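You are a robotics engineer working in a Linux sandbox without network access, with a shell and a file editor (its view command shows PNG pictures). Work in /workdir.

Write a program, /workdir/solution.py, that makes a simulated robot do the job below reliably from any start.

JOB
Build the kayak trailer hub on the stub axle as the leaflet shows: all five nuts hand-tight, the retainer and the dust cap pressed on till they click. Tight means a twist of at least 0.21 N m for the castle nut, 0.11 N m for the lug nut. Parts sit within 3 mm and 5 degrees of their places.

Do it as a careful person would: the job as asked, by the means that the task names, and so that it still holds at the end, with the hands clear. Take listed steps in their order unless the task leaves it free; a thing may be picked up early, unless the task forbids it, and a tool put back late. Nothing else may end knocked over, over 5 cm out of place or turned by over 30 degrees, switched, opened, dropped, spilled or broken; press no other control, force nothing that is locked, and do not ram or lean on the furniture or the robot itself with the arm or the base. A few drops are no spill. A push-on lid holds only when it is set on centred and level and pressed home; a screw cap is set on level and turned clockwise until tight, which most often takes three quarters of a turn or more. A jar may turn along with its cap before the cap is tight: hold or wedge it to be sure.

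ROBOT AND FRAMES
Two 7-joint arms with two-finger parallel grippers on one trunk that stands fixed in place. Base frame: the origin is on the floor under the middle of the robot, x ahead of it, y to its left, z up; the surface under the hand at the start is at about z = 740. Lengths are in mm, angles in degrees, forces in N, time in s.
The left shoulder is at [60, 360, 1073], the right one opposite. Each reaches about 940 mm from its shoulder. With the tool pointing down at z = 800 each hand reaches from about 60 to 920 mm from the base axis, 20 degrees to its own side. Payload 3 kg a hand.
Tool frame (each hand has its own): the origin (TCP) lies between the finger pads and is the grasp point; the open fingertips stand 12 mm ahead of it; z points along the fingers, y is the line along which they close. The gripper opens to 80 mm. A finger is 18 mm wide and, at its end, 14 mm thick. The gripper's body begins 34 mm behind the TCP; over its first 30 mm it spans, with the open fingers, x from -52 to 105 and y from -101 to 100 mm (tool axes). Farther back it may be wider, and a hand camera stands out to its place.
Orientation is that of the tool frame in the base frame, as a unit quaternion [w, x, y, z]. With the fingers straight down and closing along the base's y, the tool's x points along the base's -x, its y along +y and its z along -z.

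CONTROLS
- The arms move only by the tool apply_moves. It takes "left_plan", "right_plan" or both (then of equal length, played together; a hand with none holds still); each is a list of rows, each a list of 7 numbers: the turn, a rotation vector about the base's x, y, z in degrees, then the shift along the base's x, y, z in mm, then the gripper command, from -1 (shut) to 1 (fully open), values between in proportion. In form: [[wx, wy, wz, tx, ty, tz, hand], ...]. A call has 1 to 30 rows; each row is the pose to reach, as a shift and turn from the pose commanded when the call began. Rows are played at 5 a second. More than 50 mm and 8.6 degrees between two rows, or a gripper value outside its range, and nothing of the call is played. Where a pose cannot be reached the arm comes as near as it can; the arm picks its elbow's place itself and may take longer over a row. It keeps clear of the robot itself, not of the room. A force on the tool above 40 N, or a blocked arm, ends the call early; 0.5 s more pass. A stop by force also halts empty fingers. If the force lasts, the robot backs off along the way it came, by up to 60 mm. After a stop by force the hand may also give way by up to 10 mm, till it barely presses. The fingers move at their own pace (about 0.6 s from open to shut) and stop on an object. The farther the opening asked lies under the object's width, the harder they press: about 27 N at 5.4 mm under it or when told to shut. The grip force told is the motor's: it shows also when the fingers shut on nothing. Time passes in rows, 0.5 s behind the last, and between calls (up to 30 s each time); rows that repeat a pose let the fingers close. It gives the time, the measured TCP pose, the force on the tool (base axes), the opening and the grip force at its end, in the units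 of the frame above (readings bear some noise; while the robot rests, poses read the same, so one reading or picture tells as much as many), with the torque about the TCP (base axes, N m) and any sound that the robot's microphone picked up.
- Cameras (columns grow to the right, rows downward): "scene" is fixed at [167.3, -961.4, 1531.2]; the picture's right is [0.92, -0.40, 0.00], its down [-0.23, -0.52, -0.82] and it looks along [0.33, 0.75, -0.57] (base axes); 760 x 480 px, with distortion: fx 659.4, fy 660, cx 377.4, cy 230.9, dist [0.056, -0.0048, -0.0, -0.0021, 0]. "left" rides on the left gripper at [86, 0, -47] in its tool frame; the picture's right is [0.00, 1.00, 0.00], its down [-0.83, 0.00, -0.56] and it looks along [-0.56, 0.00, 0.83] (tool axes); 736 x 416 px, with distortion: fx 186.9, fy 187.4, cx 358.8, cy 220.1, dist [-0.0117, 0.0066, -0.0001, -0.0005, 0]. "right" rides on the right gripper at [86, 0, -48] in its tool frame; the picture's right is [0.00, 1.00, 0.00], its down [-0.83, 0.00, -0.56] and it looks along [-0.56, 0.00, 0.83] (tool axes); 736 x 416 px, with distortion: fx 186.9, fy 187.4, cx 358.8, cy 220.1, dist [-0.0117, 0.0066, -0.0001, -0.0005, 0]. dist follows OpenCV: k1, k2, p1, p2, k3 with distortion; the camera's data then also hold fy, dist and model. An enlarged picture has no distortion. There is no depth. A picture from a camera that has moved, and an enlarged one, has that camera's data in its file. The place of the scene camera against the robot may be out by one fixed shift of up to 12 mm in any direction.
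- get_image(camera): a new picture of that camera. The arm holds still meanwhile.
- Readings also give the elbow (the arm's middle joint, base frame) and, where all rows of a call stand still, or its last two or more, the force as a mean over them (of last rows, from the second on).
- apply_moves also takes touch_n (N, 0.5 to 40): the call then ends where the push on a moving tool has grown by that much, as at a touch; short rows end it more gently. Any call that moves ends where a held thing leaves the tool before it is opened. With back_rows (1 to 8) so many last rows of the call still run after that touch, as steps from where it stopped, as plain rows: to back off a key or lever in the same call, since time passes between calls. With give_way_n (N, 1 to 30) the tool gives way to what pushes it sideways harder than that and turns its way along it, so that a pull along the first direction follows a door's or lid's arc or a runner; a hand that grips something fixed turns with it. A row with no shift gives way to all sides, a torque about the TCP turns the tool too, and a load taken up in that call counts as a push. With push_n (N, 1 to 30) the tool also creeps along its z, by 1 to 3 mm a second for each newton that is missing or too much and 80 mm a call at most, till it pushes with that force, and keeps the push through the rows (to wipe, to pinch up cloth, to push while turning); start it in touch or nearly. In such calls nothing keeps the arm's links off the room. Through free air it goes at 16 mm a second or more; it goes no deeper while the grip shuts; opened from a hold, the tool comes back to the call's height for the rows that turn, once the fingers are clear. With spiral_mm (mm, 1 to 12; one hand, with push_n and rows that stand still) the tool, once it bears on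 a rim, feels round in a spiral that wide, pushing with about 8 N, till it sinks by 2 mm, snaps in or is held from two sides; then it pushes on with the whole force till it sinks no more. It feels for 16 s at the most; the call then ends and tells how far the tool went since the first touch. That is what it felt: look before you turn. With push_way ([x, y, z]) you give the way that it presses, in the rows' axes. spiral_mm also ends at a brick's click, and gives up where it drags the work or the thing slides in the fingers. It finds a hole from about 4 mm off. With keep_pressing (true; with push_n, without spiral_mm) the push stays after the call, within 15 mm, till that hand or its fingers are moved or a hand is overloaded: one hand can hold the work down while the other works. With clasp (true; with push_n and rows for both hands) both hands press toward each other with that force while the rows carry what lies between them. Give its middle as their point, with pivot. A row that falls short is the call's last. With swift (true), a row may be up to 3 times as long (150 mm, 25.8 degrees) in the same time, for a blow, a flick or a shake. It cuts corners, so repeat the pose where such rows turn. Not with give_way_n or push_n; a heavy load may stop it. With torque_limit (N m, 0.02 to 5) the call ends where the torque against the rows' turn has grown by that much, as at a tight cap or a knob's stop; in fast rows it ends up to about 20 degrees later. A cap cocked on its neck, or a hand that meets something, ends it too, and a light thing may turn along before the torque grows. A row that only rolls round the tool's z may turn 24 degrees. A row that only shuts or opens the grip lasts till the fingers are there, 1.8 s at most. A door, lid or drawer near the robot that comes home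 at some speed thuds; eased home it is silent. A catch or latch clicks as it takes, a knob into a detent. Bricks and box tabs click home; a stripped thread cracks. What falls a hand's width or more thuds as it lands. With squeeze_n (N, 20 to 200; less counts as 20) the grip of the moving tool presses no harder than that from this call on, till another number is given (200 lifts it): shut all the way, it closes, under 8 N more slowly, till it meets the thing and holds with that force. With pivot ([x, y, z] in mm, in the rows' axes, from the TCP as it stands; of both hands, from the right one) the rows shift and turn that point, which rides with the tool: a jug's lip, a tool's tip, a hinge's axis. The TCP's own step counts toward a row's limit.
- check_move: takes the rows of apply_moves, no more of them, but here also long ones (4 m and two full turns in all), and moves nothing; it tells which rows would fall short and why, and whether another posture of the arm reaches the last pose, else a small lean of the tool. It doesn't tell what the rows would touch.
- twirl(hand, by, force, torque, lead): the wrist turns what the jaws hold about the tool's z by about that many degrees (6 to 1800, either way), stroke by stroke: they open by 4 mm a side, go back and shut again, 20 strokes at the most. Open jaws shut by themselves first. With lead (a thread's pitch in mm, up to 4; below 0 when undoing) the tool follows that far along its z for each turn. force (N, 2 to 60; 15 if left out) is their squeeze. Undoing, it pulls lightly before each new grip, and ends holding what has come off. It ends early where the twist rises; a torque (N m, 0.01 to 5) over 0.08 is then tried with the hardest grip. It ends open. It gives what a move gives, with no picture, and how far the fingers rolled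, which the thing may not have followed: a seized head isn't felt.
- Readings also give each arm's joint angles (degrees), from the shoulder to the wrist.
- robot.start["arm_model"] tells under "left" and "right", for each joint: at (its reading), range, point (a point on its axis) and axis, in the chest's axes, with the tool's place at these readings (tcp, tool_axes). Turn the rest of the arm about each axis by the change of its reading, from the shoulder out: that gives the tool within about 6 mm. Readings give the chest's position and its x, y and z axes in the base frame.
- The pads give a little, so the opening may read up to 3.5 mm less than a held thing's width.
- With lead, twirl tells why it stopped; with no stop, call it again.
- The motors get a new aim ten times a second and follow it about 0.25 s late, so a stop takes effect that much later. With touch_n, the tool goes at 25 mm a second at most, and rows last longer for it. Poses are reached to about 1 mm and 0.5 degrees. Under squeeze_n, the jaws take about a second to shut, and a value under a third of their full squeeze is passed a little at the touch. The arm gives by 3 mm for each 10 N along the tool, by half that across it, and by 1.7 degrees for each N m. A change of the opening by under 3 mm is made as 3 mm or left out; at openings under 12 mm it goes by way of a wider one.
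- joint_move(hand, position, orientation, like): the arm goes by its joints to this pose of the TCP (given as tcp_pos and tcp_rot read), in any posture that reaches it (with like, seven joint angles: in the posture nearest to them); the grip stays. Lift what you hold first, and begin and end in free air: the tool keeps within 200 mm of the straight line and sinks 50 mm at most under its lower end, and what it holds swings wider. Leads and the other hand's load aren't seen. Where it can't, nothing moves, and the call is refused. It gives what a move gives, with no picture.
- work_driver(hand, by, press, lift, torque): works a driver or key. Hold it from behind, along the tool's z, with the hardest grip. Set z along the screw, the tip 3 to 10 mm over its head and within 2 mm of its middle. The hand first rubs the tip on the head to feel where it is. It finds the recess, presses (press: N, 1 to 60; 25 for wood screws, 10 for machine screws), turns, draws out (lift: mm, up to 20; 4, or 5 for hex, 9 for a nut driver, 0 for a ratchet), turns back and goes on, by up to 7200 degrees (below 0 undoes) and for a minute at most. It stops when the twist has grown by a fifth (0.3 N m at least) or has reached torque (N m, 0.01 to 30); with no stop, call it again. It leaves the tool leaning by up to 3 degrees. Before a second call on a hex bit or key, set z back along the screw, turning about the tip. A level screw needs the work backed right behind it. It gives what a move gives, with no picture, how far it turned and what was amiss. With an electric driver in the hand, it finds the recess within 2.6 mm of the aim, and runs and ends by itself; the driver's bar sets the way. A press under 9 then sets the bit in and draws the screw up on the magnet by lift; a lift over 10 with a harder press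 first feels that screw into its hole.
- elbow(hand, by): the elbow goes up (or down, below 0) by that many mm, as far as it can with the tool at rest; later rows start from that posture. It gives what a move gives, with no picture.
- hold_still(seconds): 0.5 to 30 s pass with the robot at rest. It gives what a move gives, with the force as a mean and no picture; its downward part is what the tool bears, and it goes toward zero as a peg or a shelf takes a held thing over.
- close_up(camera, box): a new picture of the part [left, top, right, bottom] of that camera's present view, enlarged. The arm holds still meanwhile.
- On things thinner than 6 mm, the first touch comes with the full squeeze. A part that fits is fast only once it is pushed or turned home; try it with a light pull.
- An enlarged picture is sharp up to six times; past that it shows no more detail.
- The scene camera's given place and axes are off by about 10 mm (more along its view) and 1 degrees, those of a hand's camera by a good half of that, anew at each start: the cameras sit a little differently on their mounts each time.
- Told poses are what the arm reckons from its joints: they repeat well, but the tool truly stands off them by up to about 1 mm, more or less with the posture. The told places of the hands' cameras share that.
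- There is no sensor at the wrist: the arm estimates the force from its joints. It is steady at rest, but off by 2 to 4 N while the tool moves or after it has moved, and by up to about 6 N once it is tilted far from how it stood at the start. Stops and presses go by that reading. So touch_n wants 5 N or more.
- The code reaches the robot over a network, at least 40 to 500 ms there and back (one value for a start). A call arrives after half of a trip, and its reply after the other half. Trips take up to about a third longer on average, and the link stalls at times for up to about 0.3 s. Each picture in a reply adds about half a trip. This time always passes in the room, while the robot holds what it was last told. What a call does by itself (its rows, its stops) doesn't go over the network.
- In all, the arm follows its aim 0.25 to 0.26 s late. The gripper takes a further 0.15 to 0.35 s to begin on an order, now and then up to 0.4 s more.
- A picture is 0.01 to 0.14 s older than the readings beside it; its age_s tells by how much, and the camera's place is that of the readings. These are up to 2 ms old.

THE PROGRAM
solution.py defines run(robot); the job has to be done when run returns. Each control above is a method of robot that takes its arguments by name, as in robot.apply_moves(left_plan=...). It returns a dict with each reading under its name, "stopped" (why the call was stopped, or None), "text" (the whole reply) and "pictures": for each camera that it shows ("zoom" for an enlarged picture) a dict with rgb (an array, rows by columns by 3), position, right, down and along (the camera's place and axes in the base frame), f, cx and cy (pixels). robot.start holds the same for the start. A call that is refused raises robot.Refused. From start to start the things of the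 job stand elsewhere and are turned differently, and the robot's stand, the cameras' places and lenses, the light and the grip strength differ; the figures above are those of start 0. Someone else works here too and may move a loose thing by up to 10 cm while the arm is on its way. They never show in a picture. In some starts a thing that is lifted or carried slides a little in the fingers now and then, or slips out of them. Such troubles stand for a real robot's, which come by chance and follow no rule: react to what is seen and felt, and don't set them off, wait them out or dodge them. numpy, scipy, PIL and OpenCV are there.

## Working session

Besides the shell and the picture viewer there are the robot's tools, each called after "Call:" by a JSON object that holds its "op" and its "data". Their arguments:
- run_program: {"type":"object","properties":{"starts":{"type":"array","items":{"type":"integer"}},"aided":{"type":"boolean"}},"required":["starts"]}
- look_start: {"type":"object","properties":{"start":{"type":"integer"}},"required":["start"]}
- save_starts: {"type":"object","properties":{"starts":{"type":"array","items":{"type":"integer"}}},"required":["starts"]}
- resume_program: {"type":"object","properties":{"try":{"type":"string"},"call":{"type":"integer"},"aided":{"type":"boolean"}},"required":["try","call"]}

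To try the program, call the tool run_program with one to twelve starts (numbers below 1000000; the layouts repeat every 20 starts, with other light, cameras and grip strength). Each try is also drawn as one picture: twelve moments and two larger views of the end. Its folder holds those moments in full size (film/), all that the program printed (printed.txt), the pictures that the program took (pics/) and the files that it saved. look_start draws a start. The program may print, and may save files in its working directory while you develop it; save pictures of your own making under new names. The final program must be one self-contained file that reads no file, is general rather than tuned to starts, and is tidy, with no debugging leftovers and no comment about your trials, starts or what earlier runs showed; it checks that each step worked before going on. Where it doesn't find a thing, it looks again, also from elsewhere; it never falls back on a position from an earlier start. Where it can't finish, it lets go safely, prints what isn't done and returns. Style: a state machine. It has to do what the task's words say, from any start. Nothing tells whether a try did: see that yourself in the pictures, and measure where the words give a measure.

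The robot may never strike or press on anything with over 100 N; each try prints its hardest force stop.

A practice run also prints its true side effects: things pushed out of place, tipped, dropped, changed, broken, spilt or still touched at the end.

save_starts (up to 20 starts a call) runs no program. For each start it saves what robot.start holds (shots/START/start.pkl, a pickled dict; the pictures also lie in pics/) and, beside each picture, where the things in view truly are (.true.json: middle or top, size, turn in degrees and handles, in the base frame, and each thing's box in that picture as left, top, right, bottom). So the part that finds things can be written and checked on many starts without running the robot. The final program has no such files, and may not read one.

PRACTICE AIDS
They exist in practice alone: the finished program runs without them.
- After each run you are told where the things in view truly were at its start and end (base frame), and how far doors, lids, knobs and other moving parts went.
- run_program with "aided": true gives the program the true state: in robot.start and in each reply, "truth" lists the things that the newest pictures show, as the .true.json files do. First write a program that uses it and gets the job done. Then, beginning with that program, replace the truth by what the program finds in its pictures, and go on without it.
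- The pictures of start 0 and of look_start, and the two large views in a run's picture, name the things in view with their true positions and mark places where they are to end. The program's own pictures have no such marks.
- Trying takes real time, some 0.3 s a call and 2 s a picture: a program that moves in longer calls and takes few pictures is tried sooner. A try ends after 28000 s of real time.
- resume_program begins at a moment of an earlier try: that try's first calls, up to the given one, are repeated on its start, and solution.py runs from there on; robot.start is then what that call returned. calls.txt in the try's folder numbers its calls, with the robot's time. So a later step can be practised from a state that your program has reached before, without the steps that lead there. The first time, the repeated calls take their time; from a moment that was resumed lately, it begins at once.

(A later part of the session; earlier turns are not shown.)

View /tmp/m0.png

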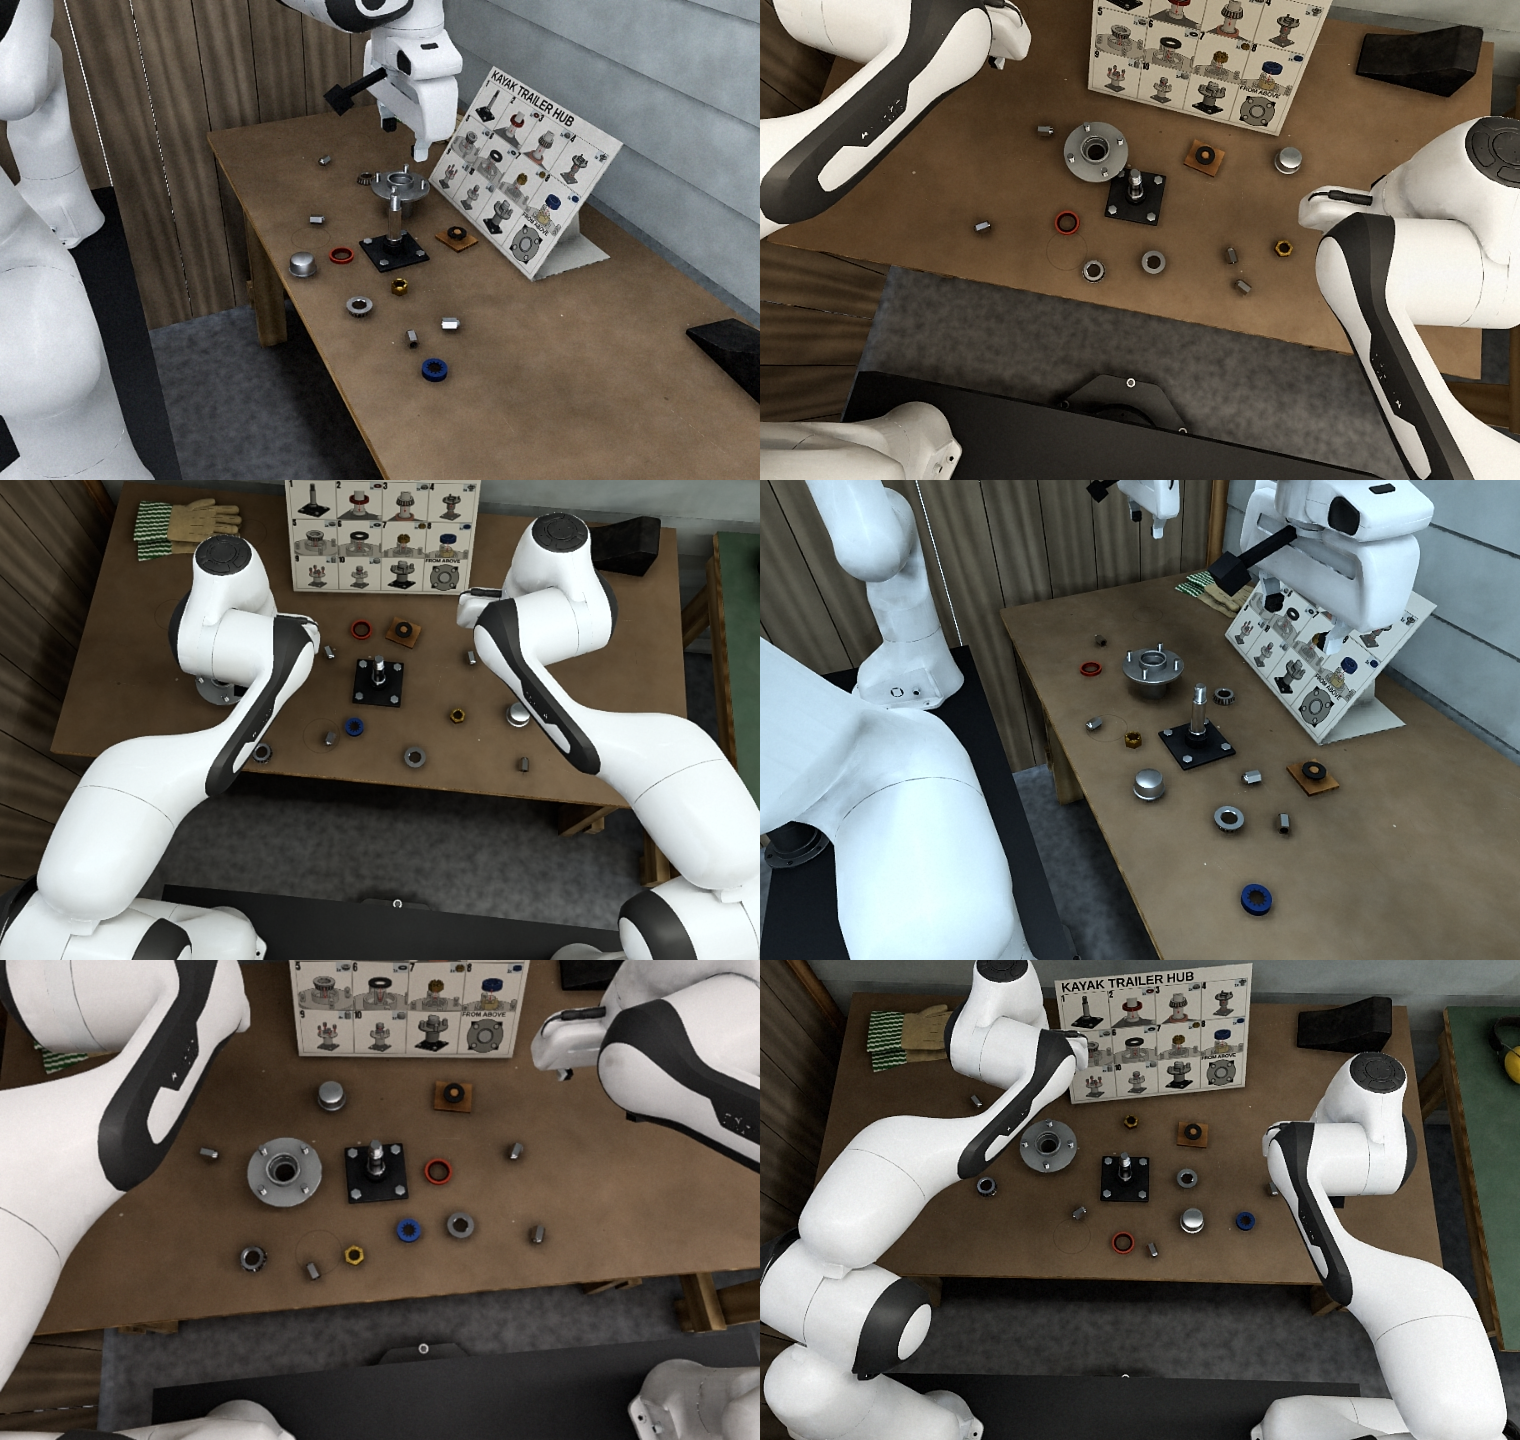

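View /tmp/m6.png

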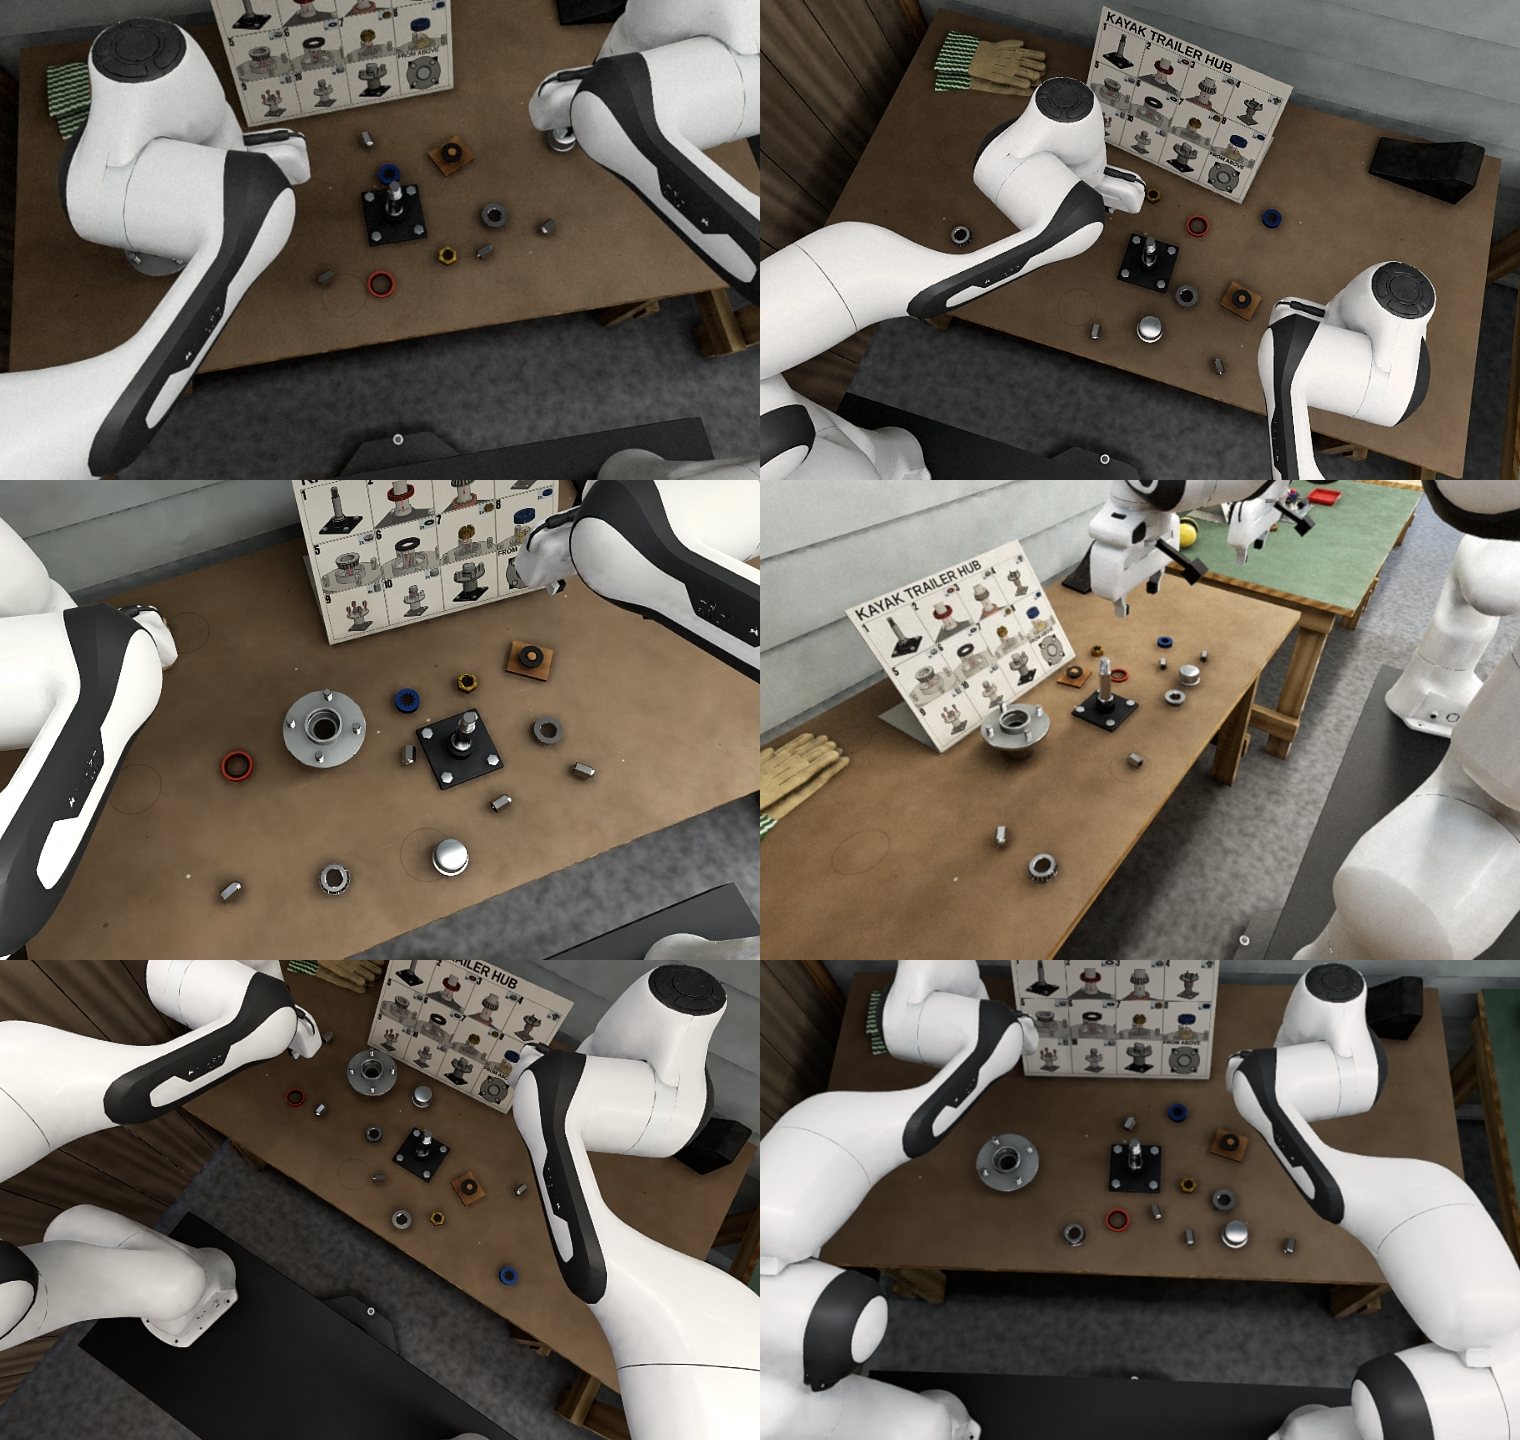

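View /tmp/m12.png

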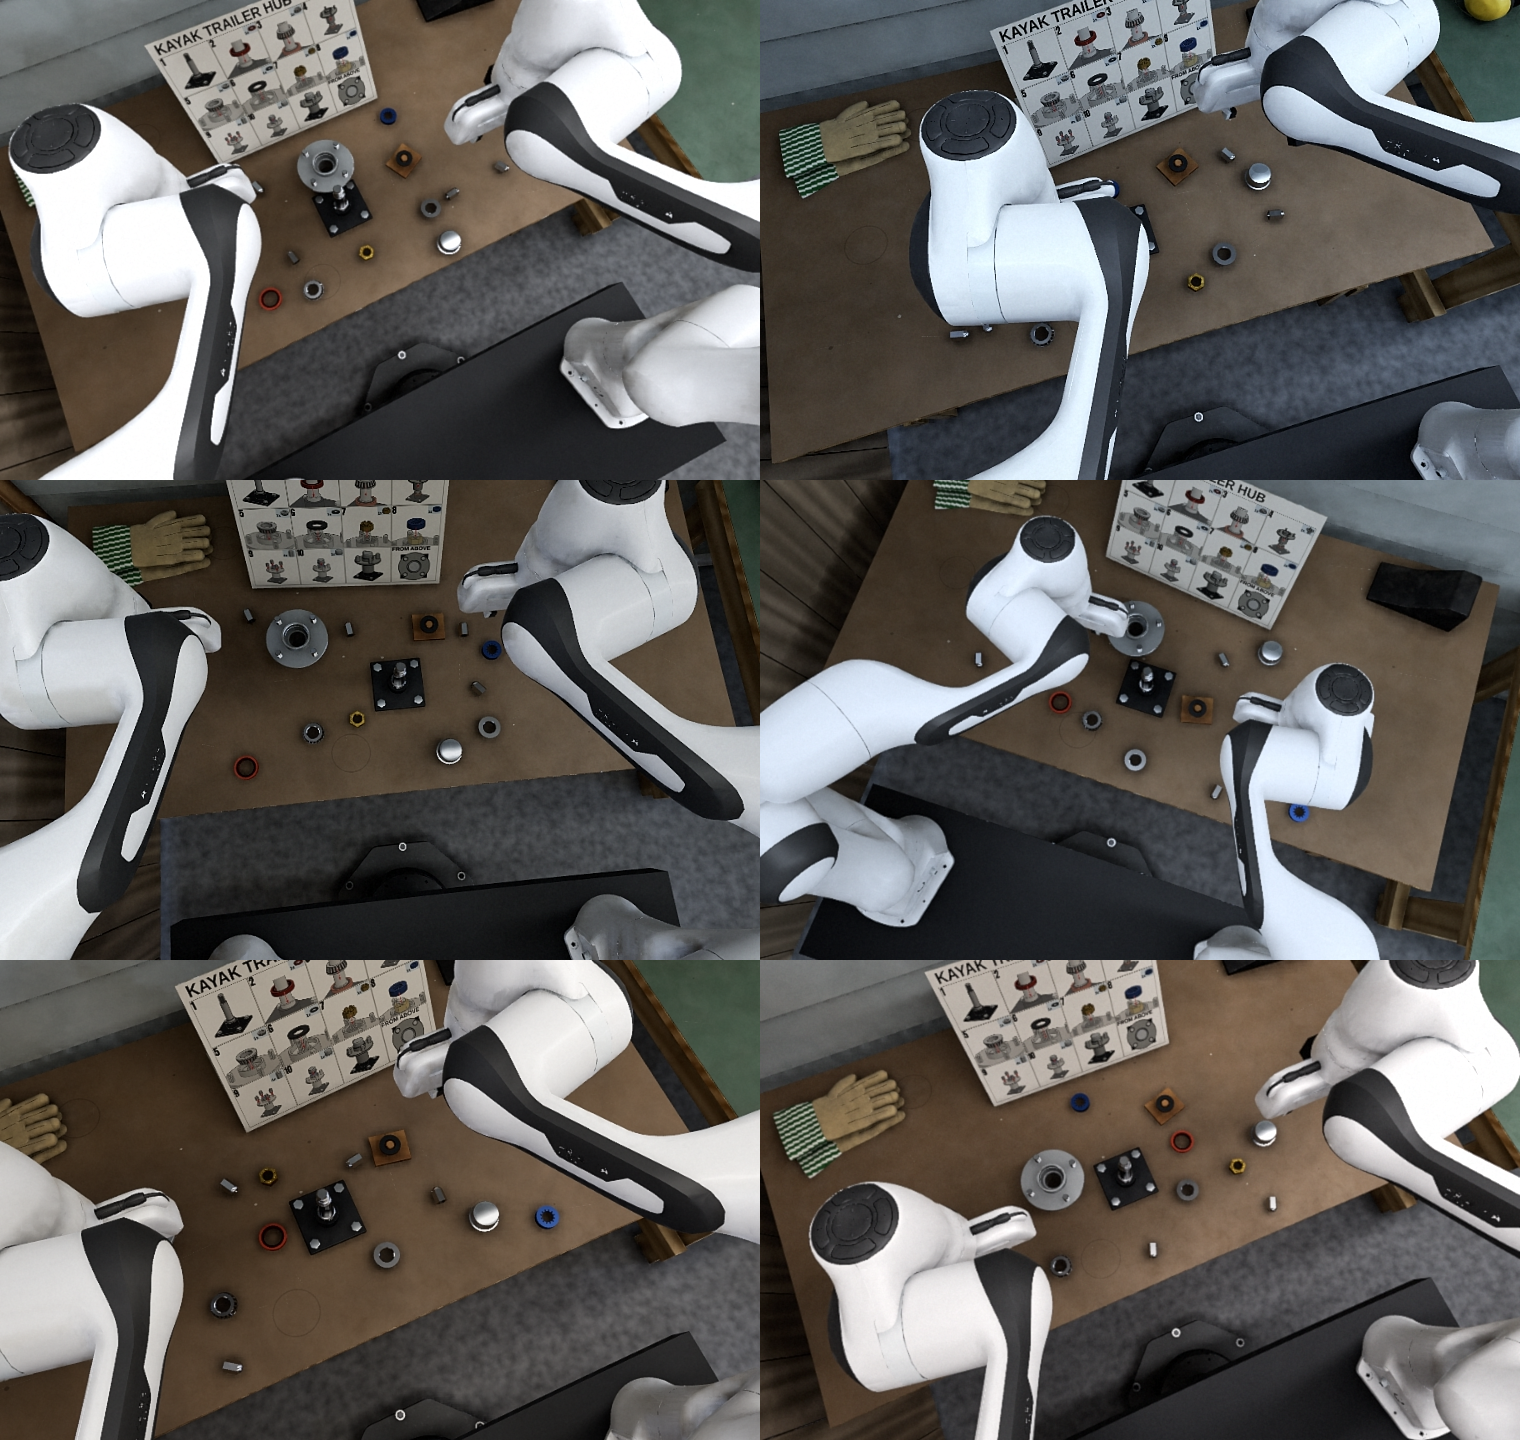

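```bash
cd /workdir
cat > solution.py <<'EOF'
import numpy as np, pickle, time, os, sys
from scipy.spatial.transform import Rotation as Rot
def quat(q): return Rot.from_quat([q[1],q[2],q[3],q[0]]).as_matrix()
DOWN=np.diag([-1.,1,-1])
def rz(d): return Rot.from_euler('z',d,degrees=True).as_matrix()
def ry(d): return Rot.from_euler('y',d,degrees=True).as_matrix()
def run(robot):
    print(os.getcwd(), os.listdir('.'), sys.version, os.cpu_count())
    st={'r':robot.start}
    def move(h,p,R,g=1):
        r=st['r']; p0=np.array(r[h+'_tcp_pos']); R0=quat(r[h+'_tcp_rot'])
        w=Rot.from_matrix(R@R0.T).as_rotvec(degrees=True); d=np.array(p)-p0
        n=int(max(np.linalg.norm(d)/40,np.linalg.norm(w)/8))+1
        rows=[[*(w*(i+1)/n),*(d*(i+1)/n),g] for i in range(n)]
        t=time.time()
        r=robot.apply_moves(**{h+'_plan':rows}); st['r']=r
        print('move',time.time()-t,r['time_s'],np.round(np.array(r[h+'_tcp_pos'])-p,2),np.round(Rot.from_matrix(quat(r[h+'_tcp_rot'])@R.T).as_rotvec(degrees=True),2),list(r['pictures']),r['stopped'])
        return r
    r=move('left',[560,400,1100],DOWN)
    print(r['text'])
    r=move('right',[560,-120,980],DOWN)
    r=move('right',[560,-120,980],DOWN)
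    t=time.time(); r=robot.get_image(camera='right'); print(time.time()-t, r.keys(), r['text'])
    r=robot.check_move(right_plan=[[0,0,0,500,0,0,1],[0,0,170,0,0,0,1]]); print(r)
    r=robot.hold_still(seconds=0.5); print(r['text'])
    def zoom(h,P,w):
        r=st['r']; R=quat(r[h+'_tcp_rot']); c=np.array(r[h+'_tcp_pos'])+R@[86,0,-47]
        C=R@np.array([[0,1,0],[-.83,0,-.56],[-.56,0,.83]]).T
        q=C.T@(np.array(P)-c); u=358.8+187*q[0]/q[2]; v=220+187*q[1]/q[2]; s=187*w/q[2]
        t=time.time(); r=robot.close_up(camera=h,box=[u-s,v-s,u+s,v+s]); print(time.time()-t,r['text'],[u-s,v-s,u+s,v+s])
    move('right',[600,-116,830],DOWN); zoom('right',[607,-116,749],30)
    move('right',[516,-139,810],DOWN); zoom('right',[516,-139,749],35)
    move('right',[568,-327,810],DOWN); zoom('right',[568,-327,749],35)
    move('right',[645,-245,810],DOWN); zoom('right',[645,-245,749],30)
    move('right',[566,-250,810],DOWN); zoom('right',[566,-250,749],30)
    move('right',[500,-100,850],DOWN)
    move('right',[461,14,830],DOWN); zoom('right',[461,14,756],40)
    move('right',[546,26,810],DOWN); zoom('right',[546,26,744],35)
    move('right',[546,0,980],DOWN)
    move('right',[640,0,950],DOWN); zoom('right',[650,0,830],90)
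    move('right',[727,133,930],DOWN); zoom('right',[727,133,800],75)
    print(robot.twirl.__doc__, robot.apply_moves.__doc__)
EOF
```

```text
(no output)
```

Call:
{"op": "run_program", "data": {"starts": [0]}}

```text
start 0: the program ran to its end; ended at 21 s after 26 calls; force stops 0; side effects: none; picture: runs/003_start0/film.png
truly, at the start (base frame, mm): grease seal middle [546.0, 26.0, 744.0], turned 7.0 degrees; taper bearing middle [715.0, 290.0, 748.0], turned 172.0 degrees; taper bearing middle [516.0, -139.0, 747.0], turned -81.0 degrees; alloy wheel hub middle [727.0, 133.0, 786.0], turned -176.0 degrees; spindle washer middle [788.0, -14.0, 760.0], turned -75.0 degrees; castle nut middle [607.0, -116.0, 749.0], turned 156.0 degrees; blue nut retainer middle [568.0, -327.0, 746.0], turned -53.0 degrees; lug nut middle [545.0, 162.0, 749.0], turned -27.0 degrees; lug nut middle [650.0, 409.0, 749.0], turned -144.0 degrees; lug nut middle [566.0, -250.0, 749.0], turned 76.0 degrees; lug nut middle [645.0, -245.0, 749.0], turned -25.0 degrees; dust cap middle [461.0, 14.0, 756.0], turned 127.0 degrees
truly, at the end (base frame, mm): grease seal middle [546.0, 26.0, 744.0], turned 7.0 degrees; taper bearing middle [715.0, 290.0, 748.0], turned 172.0 degrees; taper bearing middle [516.0, -139.0, 747.0], turned -81.0 degrees; alloy wheel hub middle [727.0, 133.0, 786.0], turned -176.0 degrees; spindle washer middle [788.0, -14.0, 760.0], turned -75.0 degrees; castle nut middle [607.0, -116.0, 749.0], turned 156.0 degrees; blue nut retainer middle [568.0, -327.0, 746.0], turned -53.0 degrees; lug nut middle [545.0, 162.0, 749.0], turned -27.0 degrees; lug nut middle [650.0, 409.0, 749.0], turned -144.0 degrees; lug nut middle [566.0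, -250.0, 749.0], turned 76.0 degrees; lug nut middle [645.0, -245.0, 749.0], turned -25.0 degrees; dust cap middle [461.0, 14.0, 756.0], turned 127.0 degrees; washer stand middle [788.0, -14.0, 752.0], turned -75.0 degrees; leaflet middle [946.0, 18.0, 873.0], turned -90.0 degrees
[0.1 0.8 1.1] [0. 0. 0.] [] None
0.5112054347991943 5.91 times; it has an f, cx and cy of its own [np.float64(322.6163805072341), np.float64(190.40814313625708), np.float64(393.10395094768717), np.float64(260.89571357671014)]
move 0.511533260345459 8.3 [-1.1 -0.6 -0.6] [ 0.11 -0.23 -0.11] [] None
0.44423818588256836 4.38 times; it has an f, cx and cy of its own [np.float64(311.95189279214924), np.float64(188.7100231000648), np.float64(406.9541227128417), np.float64(283.71225302075726)]
move 0.7149708271026611 9.9 [ 0.9  0.2 -0.3] [0.34 0.11 0.23] [] None
0.5047202110290527 4.36 times; it has an f, cx and cy of its own [np.float64(310.3009804519174), np.float64(186.47814192671575), np.float64(405.76924172586376), np.float64(281.94640320066213)]
move 0.5958678722381592 11.2 [0.3 0.4 0.6] [-0.34  0.34  0.11] [] None
0.6300437450408936 5.13 times; it has an f, cx and cy of its own [np.float64(318.2064904552822), np.float64(193.80334532245706), np.float64(399.3119627858967), np.float64(274.90881765307154)]
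move 0.4635453224182129 12.2 [-1.1 -0.1 -0.6] [ 0.   -0.69  0.  ] [] None
0.4084441661834717 5.10 times; it has an f, cx and cy of its own [np.float64(318.14174493532084), np.float64(194.90123139251529), np.float64(399.7302166370182), np.float64(276.48970309421264)]
move 0.7060806751251221 13.9 [ 0.7 -0.1  0.7] [-0.34  0.34 -0.23] [] None
move 0.6273670196533203 15.2 [ 0.2 -0.2 -0.8] [0.23 0.34 0.23] [] None
0.5159380435943604 4.12 times; it has an f, cx and cy of its own [np.float64(308.1626861447213), np.float64(174.86878514020805), np.float64(409.2027014126379), np.float64(275.9088004081246)]
move 0.5986170768737793 16.4 [-0.3  0.5  0.4] [0.11 0.   0.34] [] None
0.6509172916412354 4.53 times; it has an f, cx and cy of its own [np.float64(312.0200681008849), np.float64(184.71649725961043), np.float64(403.9137971045465), np.float64(276.6102262632721)]
move 0.7116677761077881 18.1 [-0.5 -0.4  1. ] [ 0.23 -0.11 -0.23] [] None
move 0.528388261795044 19.2 [ 0.4 -0.1 -0.3] [-0.34 -0.23 -0.34] [] None
0.5297646522521973 2.36 times; it has an f, cx and cy of its own [np.float64(271.83956016738716), np.float64(118.11350913050609), np.float64(447.4668702185054), np.float64(293.7408191816244)]
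move 0.9266443252563477 21.2 [-14.7 -21.5   2.4] [ 0.11 -0.11  0.34] [] None
0.48488664627075195 3.04 times; it has an f, cx and cy of its own [np.float64(309.7421543122497), np.float64(136.15766044855462), np.float64(446.3867824517164), np.float64(272.8022885880213)]
None None
```

```bash
cd /workdir; d=$(ls -d runs/* | tail -1); cat $d/printed.txt; ls $d/pics | grep png | tr '\n' ' '
```

```text
/workdir/runs/003_start0 ['.link', 'solution.py', 'printed.txt', 'pics'] 3.13.15 (main, Aug  5 2026, 12:25:43) [GCC 15.3.0] 2
move 1.0862553119659424 2.0 [-0.7  0.5  0.4] [-0.11 -0.11 -0.11] [] None
time_s: 2.0
left_tcp_pos: [559.3, 400.5, 1100.4]
left_tcp_rot: [0.001, 0.001, 1.0, -0.001]
left_wrist_force: [-0.7, -0.5, 0.0]
left_wrist_torque: [-0.08, -0.34, -0.05]
left_finger_gap: 80.2
left_grip_force: 0.1
left_joint angles: [2.0, -9.3, -6.4, 124.8, -1.0, 64.4, -4.0]
left_elbow: [89.9, 367.9, 1398.0]
right_tcp_pos: [534.1, -253.6, 1135.5]
right_tcp_rot: [0.0, 0.0, 1.0, 0.0]
right_wrist_force: [-0.2, -0.5, -0.1]
right_wrist_torque: [0.01, 0.04, -0.08]
right_finger_gap: 80.2
right_grip_force: 0.0
right_joint angles: [6.1, -13.0, 6.0, 123.4, 1.5, 69.6, 11.5]
right_elbow: [68.1, -349.9, 1399.0]
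left joints allow a turn about the tool's z of: [210.0, -120.0]
chest position: [-0.1, -0.2, 1073.1]
chest axes: [[1.0, 0.0001, 0.0], [-0.0001, 1.0, 0.0001], [0.0, -0.0001, 1.0]]
move 0.9371869564056396 3.8 [-0.6  0.8 -0.2] [-0.11  0.11 -0.11] [] None
move 0.38628411293029785 4.5 [ 1.1 -1.4 -0.3] [ 0.    0.   -0.11] [] None
0.6775975227355957 dict_keys(['stopped', 'text', 'taken', 'pictures']) taken
{'stopped': None, 'text': 'right hand would fall short: row 1, 2 (row 1: the arm is stretched; short by 239.0 mm and 0.0 degrees; another posture of the arm reaches the last pose)', 'right hand would fall short': 'row 1, 2 (row 1: the arm is stretched; short by 239.0 mm and 0.0 degrees; another posture of the arm reaches the last pose)', 'pictures': {}}
time_s: 5.7
left_tcp_pos: [560.0, 400.0, 1100.1]
left_tcp_rot: [0.0, 0.0, 1.0, 0.0]
left_wrist_force: [-0.7, -0.4, 0.2]
left_mean force: [-0.67, -0.4, 0.17]
left_wrist_torque: [-0.15, -0.42, -0.12]
left_finger_gap: 80.2
left_grip_force: 0.1
left_joint angles: [2.0, -9.2, -6.3, 124.6, -1.1, 64.5, -3.7]
left_elbow: [91.0, 367.9, 1398.2]
right_tcp_pos: [561.0, -121.2, 979.8]
right_tcp_rot: [0.0, 0.0, 1.0, 0.0]
right_wrist_force: [0.0, 0.0, 0.2]
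right_mean force: [0.04, 0.0, -0.02]
right_wrist_torque: [0.04, 0.2, -0.04]
right_finger_gap: 80.2
right_grip_force: 0.0
right_joint angles: [12.3, 7.6, 13.4, 123.4, -2.3, 49.2, 27.2]
right_elbow: [174.9, -315.0, 1376.0]
chest position: [-0.1, -0.1, 1073.1]
chest axes: [[1.0, 0.0, 0.0], [0.0, 1.0, 0.0], [0.0, 0.0, 1.0]]
move 0.831240177154541 7.1 [0.1 0.8 1.1] [0. 0. 0.] [] None
0.5112054347991943 5.91 times; it has an f, cx and cy of its own [np.float64(322.6163805072341), np.float64(190.40814313625708), np.float64(393.10395094768717), np.float64(260.89571357671014)]
move 0.511533260345459 8.3 [-1.1 -0.6 -0.6] [ 0.11 -0.23 -0.11] [] None
0.44423818588256836 4.38 times; it has an f, cx and cy of its own [np.float64(311.95189279214924), np.float64(188.7100231000648), np.float64(406.9541227128417), np.float64(283.71225302075726)]
move 0.7149708271026611 9.9 [ 0.9  0.2 -0.3] [0.34 0.11 0.23] [] None
0.5047202110290527 4.36 times; it has an f, cx and cy of its own [np.float64(310.3009804519174), np.float64(186.47814192671575), np.float64(405.76924172586376), np.float64(281.94640320066213)]
move 0.5958678722381592 11.2 [0.3 0.4 0.6] [-0.34  0.34  0.11] [] None
0.6300437450408936 5.13 times; it has an f, cx and cy of its own [np.float64(318.2064904552822), np.float64(193.80334532245706), np.float64(399.3119627858967), np.float64(274.90881765307154)]
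move 0.4635453224182129 12.2 [-1.1 -0.1 -0.6] [ 0.   -0.69  0.  ] [] None
0.4084441661834717 5.10 times; it has an f, cx and cy of its own [np.float64(318.14174493532084), np.float64(194.90123139251529), np.float64(399.7302166370182), np.float64(276.48970309421264)]
move 0.7060806751251221 13.9 [ 0.7 -0.1  0.7] [-0.34  0.34 -0.23] [] None
move 0.6273670196533203 15.2 [ 0.2 -0.2 -0.8] [0.23 0.34 0.23] [] None
0.5159380435943604 4.12 times; it has an f, cx and cy of its own [np.float64(308.1626861447213), np.float64(174.86878514020805), np.float64(409.2027014126379), np.float64(275.9088004081246)]
move 0.5986170768737793 16.4 [-0.3  0.5  0.4] [0.11 0.   0.34] [] None
0.6509172916412354 4.53 times; it has an f, cx and cy of its own [np.float64(312.0200681008849), np.float64(184.71649725961043), np.float64(403.9137971045465), np.float64(276.6102262632721)]
move 0.7116677761077881 18.1 [-0.5 -0.4  1. ] [ 0.23 -0.11 -0.23] [] None
move 0.528388261795044 19.2 [ 0.4 -0.1 -0.3] [-0.34 -0.23 -0.34] [] None
0.5297646522521973 2.36 times; it has an f, cx and cy of its own [np.float64(271.83956016738716), np.float64(118.11350913050609), np.float64(447.4668702185054), np.float64(293.7408191816244)]
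move 0.9266443252563477 21.2 [-14.7 -21.5   2.4] [ 0.11 -0.11  0.34] [] None
0.48488664627075195 3.04 times; it has an f, cx and cy of its own [np.float64(309.7421543122497), np.float64(136.15766044855462), np.float64(446.3867824517164), np.float64(272.8022885880213)]
None None
000_left.png 000_right.png 000_scene.png 004_right.png 009_zoom.png 011_zoom.png 013_zoom.png 016_zoom.png 018_zoom.png 021_zoom.png 024_zoom.png 027_zoom.png 029_zoom.png 
```

```bash
cd /workdir; cat > mont.py <<'EOF'
import sys
from PIL import Image, ImageDraw
def mont(files,out,cols=2,crop=None,scale=1.0):
    ims=[]
    for f in files:
        im=Image.open(f).convert('RGB') if isinstance(f,str) else Image.fromarray(f)
        if crop:
            w,h=im.size; im=im.crop(((w-crop)//2,0,(w+crop)//2,h))
        if scale!=1: im=im.resize((int(im.size[0]*scale),int(im.size[1]*scale)),Image.LANCZOS)
        if isinstance(f,str): ImageDraw.Draw(im).text((2,2),f.split('/')[-1][:-4],fill=(255,255,0))
        ims.append(im)
    w=max(i.size[0] for i in ims); h=max(i.size[1] for i in ims)
    M=Image.new('RGB',(w*cols,h*((len(ims)+cols-1)//cols)))
    for i,im in enumerate(ims): M.paste(im,((i%cols)*w,(i//cols)*h))
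    M.save(out)
if __name__=='__main__':
    mont(sys.argv[4:],'/tmp/m.png',int(sys.argv[1]),int(sys.argv[2]) or None,float(sys.argv[3]))
EOF
python3 mont.py 3 460 1 runs/003_start0/pics/*zoom.png; cat runs/003_start0/pics/009_zoom.json
```

```text
{"position": [513.7, -114.4, 877.8], "right": [-0.0004, 1.0, -0.0014], "down": [0.8283, 0.0011, 0.5602], "along": [0.5602, -0.0009, -0.8283], "f": 1104.3, "cx": 373.4, "cy": 175.3, "age_s": 0.04}
```

View /tmp/m.png

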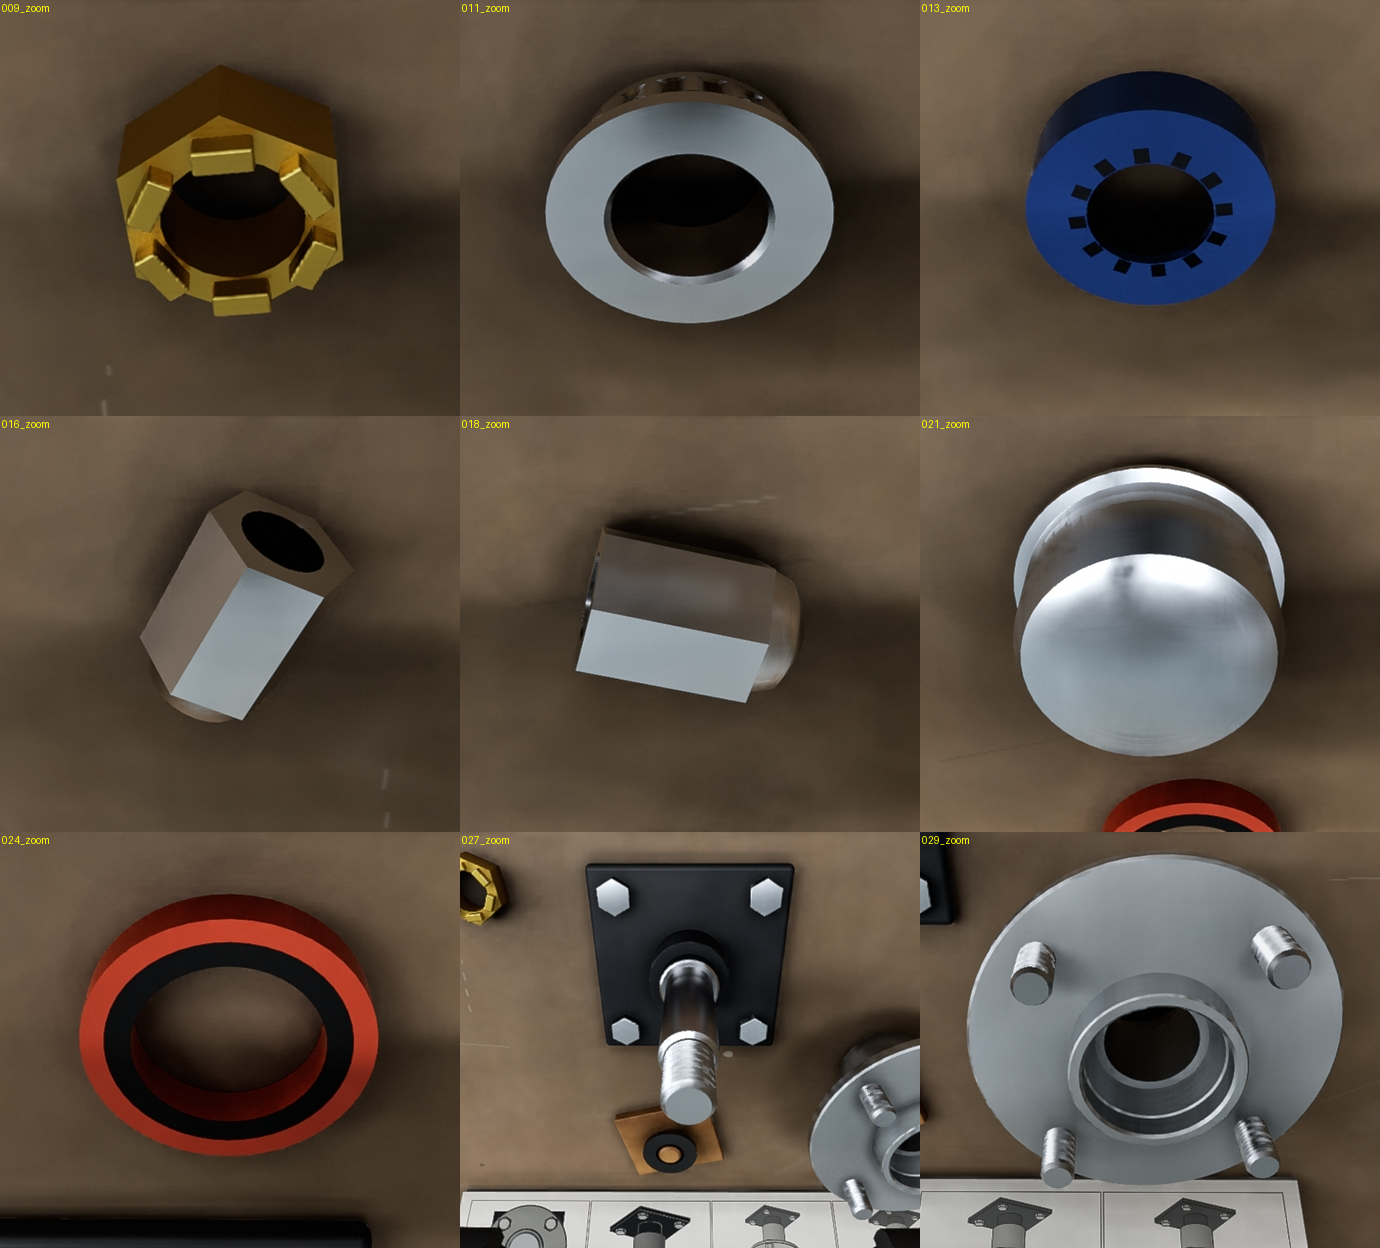

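```bash
cd /workdir
cat > devlib.py <<'EOF'
import numpy as np, pickle, time, os, sys
from scipy.spatial.transform import Rotation as Rot
def quat(q): return Rot.from_quat([q[1],q[2],q[3],q[0]]).as_matrix()
DOWN=np.diag([-1.,1,-1])
def rz(d): return Rot.from_euler('z',d,degrees=True).as_matrix()
def ry(d): return Rot.from_euler('y',d,degrees=True).as_matrix()
def rx(d): return Rot.from_euler('x',d,degrees=True).as_matrix()
CAM_R=np.array([[0,1,0],[-.828,0,-.5607],[-.5607,0,.828]]).T
CAM_P=np.array([86,0,-47.])
class Dev:
    def __init__(s,robot):
        s.robot=robot; s.r=robot.start; s.log=[]
        if 'left_tcp_pos' not in s.r: s.r=robot.hold_still(seconds=0.5)
        s.cmd={h:s.pose(h) for h in ('left','right')}; s.g={h:(1 if s.r[h+'_grip_force']<3 else -1) for h in ('left','right')}
        for h in s.g:
            if s.g[h]>0: s.g[h]=min(1,s.r[h+'_finger_gap']/40-1)
        s.pics=robot.start.get('pictures',{})
    def pose(s,h): return np.array(s.r[h+'_tcp_pos'],float),quat(s.r[h+'_tcp_rot'])
    def move(s,h,p=None,R=None,g=None,step=40,hold=0,quiet=False,**kw):
        p0,R0=s.cmd[h]
        p=p0 if p is None else np.array(p,float); R=R0 if R is None else R
        if g is not None: s.g[h]=g
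        w=Rot.from_matrix(R@R0.T).as_rotvec(degrees=True); d=p-p0
        n=int(max(np.linalg.norm(d)/step,np.linalg.norm(w)/8))+1
        rows=[[*(w*min(i+1,n)/n),*(d*min(i+1,n)/n),s.g[h]] for i in range(min(30,n+hold))]
        s.r=r=s.robot.apply_moves(**{h+'_plan':rows},**kw)
        s.cmd[h]=(p,R) if not (r['stopped'] or 'push_n' in kw or 'give_way_n' in kw) else s.pose(h)
        err=np.array(r[h+'_tcp_pos'])-p
        if not r['stopped'] and np.linalg.norm(err)>4 and not kw: s.cmd[h]=s.pose(h); print('SHORT',p,err,r['text'].split('\n')[0:1])
        if r['stopped'] or (kw and not quiet): s.show(h)
        return r
    def show(s,h,tag=''):
        r=s.r
        extra=[l for l in r['text'].split('\n') if not l.startswith(('left_','right_','chest','time_s','left joints','right joints','truth'))]
        print(tag,'t',r['time_s'],'p',r[h+'_tcp_pos'],'F',r[h+'_wrist_force'],'T',r[h+'_wrist_torque'],'gap',r[h+'_finger_gap'],r[h+'_grip_force'],'stop',r['stopped'],extra)
    def still(s,t=0.6):
        s.r=s.robot.hold_still(seconds=t); return s.r
    def box(s,h,P,w):
        p,R=s.pose(h); c=p+R@CAM_P; C=R@CAM_R
        q=C.T@(np.array(P)-c); u=360+187*q[0]/q[2]; v=215+187*q[1]/q[2]; k=187*w/q[2]
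        return [max(0,u-k),max(0,v-k),min(735,u+k),min(415,v+k)]
    def snap(s,h,box=None,tag=''):
        r=s.robot.get_image(camera=h) if box is None else s.robot.close_up(camera=h,box=[float(b) for b in box])
        pic=list(r['pictures'].values())[0]
        s.log.append(dict(tag=tag,cam=h,pic=pic,r={k:v for k,v in s.r.items() if k not in('pictures','text')}))
        return pic
    def zoom(s,h,P,w,tag=''): return s.snap(h,s.box(h,P,w),tag)
    def aim(s,h,P,dist,R):
        c=np.array(P)-dist*(R@CAM_R)[:,2]
        return s.move(h,c-R@CAM_P,R)
    def save(s): pickle.dump(s.log,open('log.pkl','wb'))
EOF
cat > exp.py <<'EOF'
def run(robot):
    d=Dev(robot)
    for h,o,sg in (('right','left',-1),('left','right',1)):
        d.move(o,[400,-sg*560,1150],DOWN)
        d.move(h,[520,sg*420,1000],DOWN); d.move(h,[520,sg*480,860],rz(sg*60)@DOWN); d.still()
        d.snap(h,tag='fingers full')
        for g in (1,0.5,0,-0.5,-1):
            d.move(h,g=g,hold=5); d.still()
            d.snap(h,[180,250,540,415],'fingers')
            if g==1:
                d.snap(h,[150,265,310,395],'fingerL'); d.snap(h,[410,265,570,395],'fingerR')
        d.move(h,[520,sg*300,1080],DOWN,g=1)
        for yaw,tilt,roll,P,dist in [(0,0,0,[860,0,790],330),(45,0,0,[860,0,790],330),(85,0,0,[860,0,790],350),(0,0,0,[860,100,790],400),(-45,0,0,[860,0,790],330),(-80,0,0,[860,0,790],350),
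               (0,-25,0,[860,0,790],330),(0,15,0,[860,0,790],400),(0,0,25,[860,0,790],350),(0,0,-25,[860,0,790],350),(30,-20,0,[860,-80,790],350),(-30,-20,10,[860,80,790],350),(0,0,0,[860,-100,790],300),(0,0,0,[860,100,790],300)]:
            R=rz(yaw)@ry(-tilt)@rx(roll)@DOWN
            d.aim(h,P,dist,R); d.still(1.0); d.snap(h,[230,140,490,290],'cal')
        d.move(h,[450,sg*200,1080],DOWN)
    d.save()
EOF
cat devlib.py exp.py > solution.py
```

```text
(no output)
```

Call:
{"op": "run_program", "data": {"starts": [0]}}

```text
start 0: the program ran to its end; ended at 145 s after 132 calls; force stops 0; side effects: none; picture: runs/004_start0/film.png
truly, at the start (base frame, mm): grease seal middle [546.0, 26.0, 744.0], turned 7.0 degrees; taper bearing middle [715.0, 290.0, 748.0], turned 172.0 degrees; taper bearing middle [516.0, -139.0, 747.0], turned -81.0 degrees; alloy wheel hub middle [727.0, 133.0, 786.0], turned -176.0 degrees; spindle washer middle [788.0, -14.0, 760.0], turned -75.0 degrees; castle nut middle [607.0, -116.0, 749.0], turned 156.0 degrees; blue nut retainer middle [568.0, -327.0, 746.0], turned -53.0 degrees; lug nut middle [545.0, 162.0, 749.0], turned -27.0 degrees; lug nut middle [650.0, 409.0, 749.0], turned -144.0 degrees; lug nut middle [566.0, -250.0, 749.0], turned 76.0 degrees; lug nut middle [645.0, -245.0, 749.0], turned -25.0 degrees; dust cap middle [461.0, 14.0, 756.0], turned 127.0 degrees
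truly, at the end (base frame, mm): grease seal middle [546.0, 26.0, 744.0], turned 7.0 degrees; taper bearing middle [715.0, 290.0, 748.0], turned 172.0 degrees; taper bearing middle [516.0, -139.0, 747.0], turned -81.0 degrees; alloy wheel hub middle [727.0, 133.0, 786.0], turned -176.0 degrees; spindle washer middle [788.0, -14.0, 760.0], turned -75.0 degrees; castle nut middle [607.0, -116.0, 749.0], turned 156.0 degrees; blue nut retainer middle [568.0, -327.0, 746.0], turned -53.0 degrees; lug nut middle [545.0, 162.0, 749.0], turned -27.0 degrees; lug nut middle [650.0, 409.0, 749.0], turned -144.0 degrees; lug nut middle [566.0, -250.0, 749.0], turned 76.0 degrees; lug nut middle [645.0, -245.0, 749.0], turned -25.0 degrees; dust cap middle [461.0, 14.0, 756.0], turned 127.0 degrees
SHORT [ 850.39151514 -109.82548449 1032.8       ] [-51.79151514  32.62548449 -14.6       ] ['time_s: 36.0']
SHORT [ 721.72  100.   1074.2 ] [  56.68 -135.7   -43.2 ] ['time_s: 38.7']
SHORT [ 789.97450835   70.02549165 1016.24      ] [ -13.07450835 -102.02549165   14.26      ] ['time_s: 41.2']
SHORT [ 840.85615665  108.57013073 1032.8       ] [ -64.75615665 -139.77013073   -2.5       ] ['time_s: 43.6']
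SHORT [ 865.86058908    0.         1036.89538282] [-89.56058908 -31.1         -6.89538282] ['time_s: 46.0']
SHORT [ 749.755       102.61171395 1010.05153069] [-5.50000000e-02 -8.75117140e+01  1.48469308e-01] ['time_s: 56.4']
SHORT [ 842.19978125  -90.27696109 1055.86337903] [-92.59978125 104.87696109 -45.66337903] ['time_s: 58.8']
SHORT [ 820.02631307   54.39459169 1052.39715594] [-70.92631307 -40.09459169 -41.89715594] ['time_s: 61.1']
SHORT [777.79 100.   991.4 ] [  -1.29 -112.6    -0.3 ] ['time_s: 67.3']
SHORT [ 789.97450835  -70.02549165 1016.24      ] [-27.17450835  64.42549165  -0.54      ] ['time_s: 105.0']
SHORT [ 850.39151514 -109.82548449 1032.8       ] [-88.09151514 104.52548449 -16.9       ] ['time_s: 107.3']
SHORT [ 840.85615665  108.57013073 1032.8       ] [-41.85615665 -31.27013073 -13.7       ] ['time_s: 116.7']
SHORT [ 865.86058908    0.         1036.89538282] [-67.56058908  77.7        -17.79538282] ['time_s: 119.1']
SHORT [ 749.755      -102.61171395 1010.05153069] [-38.155       39.51171395   7.14846931] ['time_s: 126.2']
SHORT [ 842.19978125  -90.27696109 1055.86337903] [-57.29978125 118.57696109 -28.26337903] ['time_s: 133.2']
SHORT [ 820.02631307   54.39459169 1052.39715594] [-35.12631307 -26.29459169 -24.99715594] ['time_s: 135.6']
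SHORT [ 777.79 -100.    991.4 ] [  5.51 123.8   34.9 ] ['time_s: 138.0']
```

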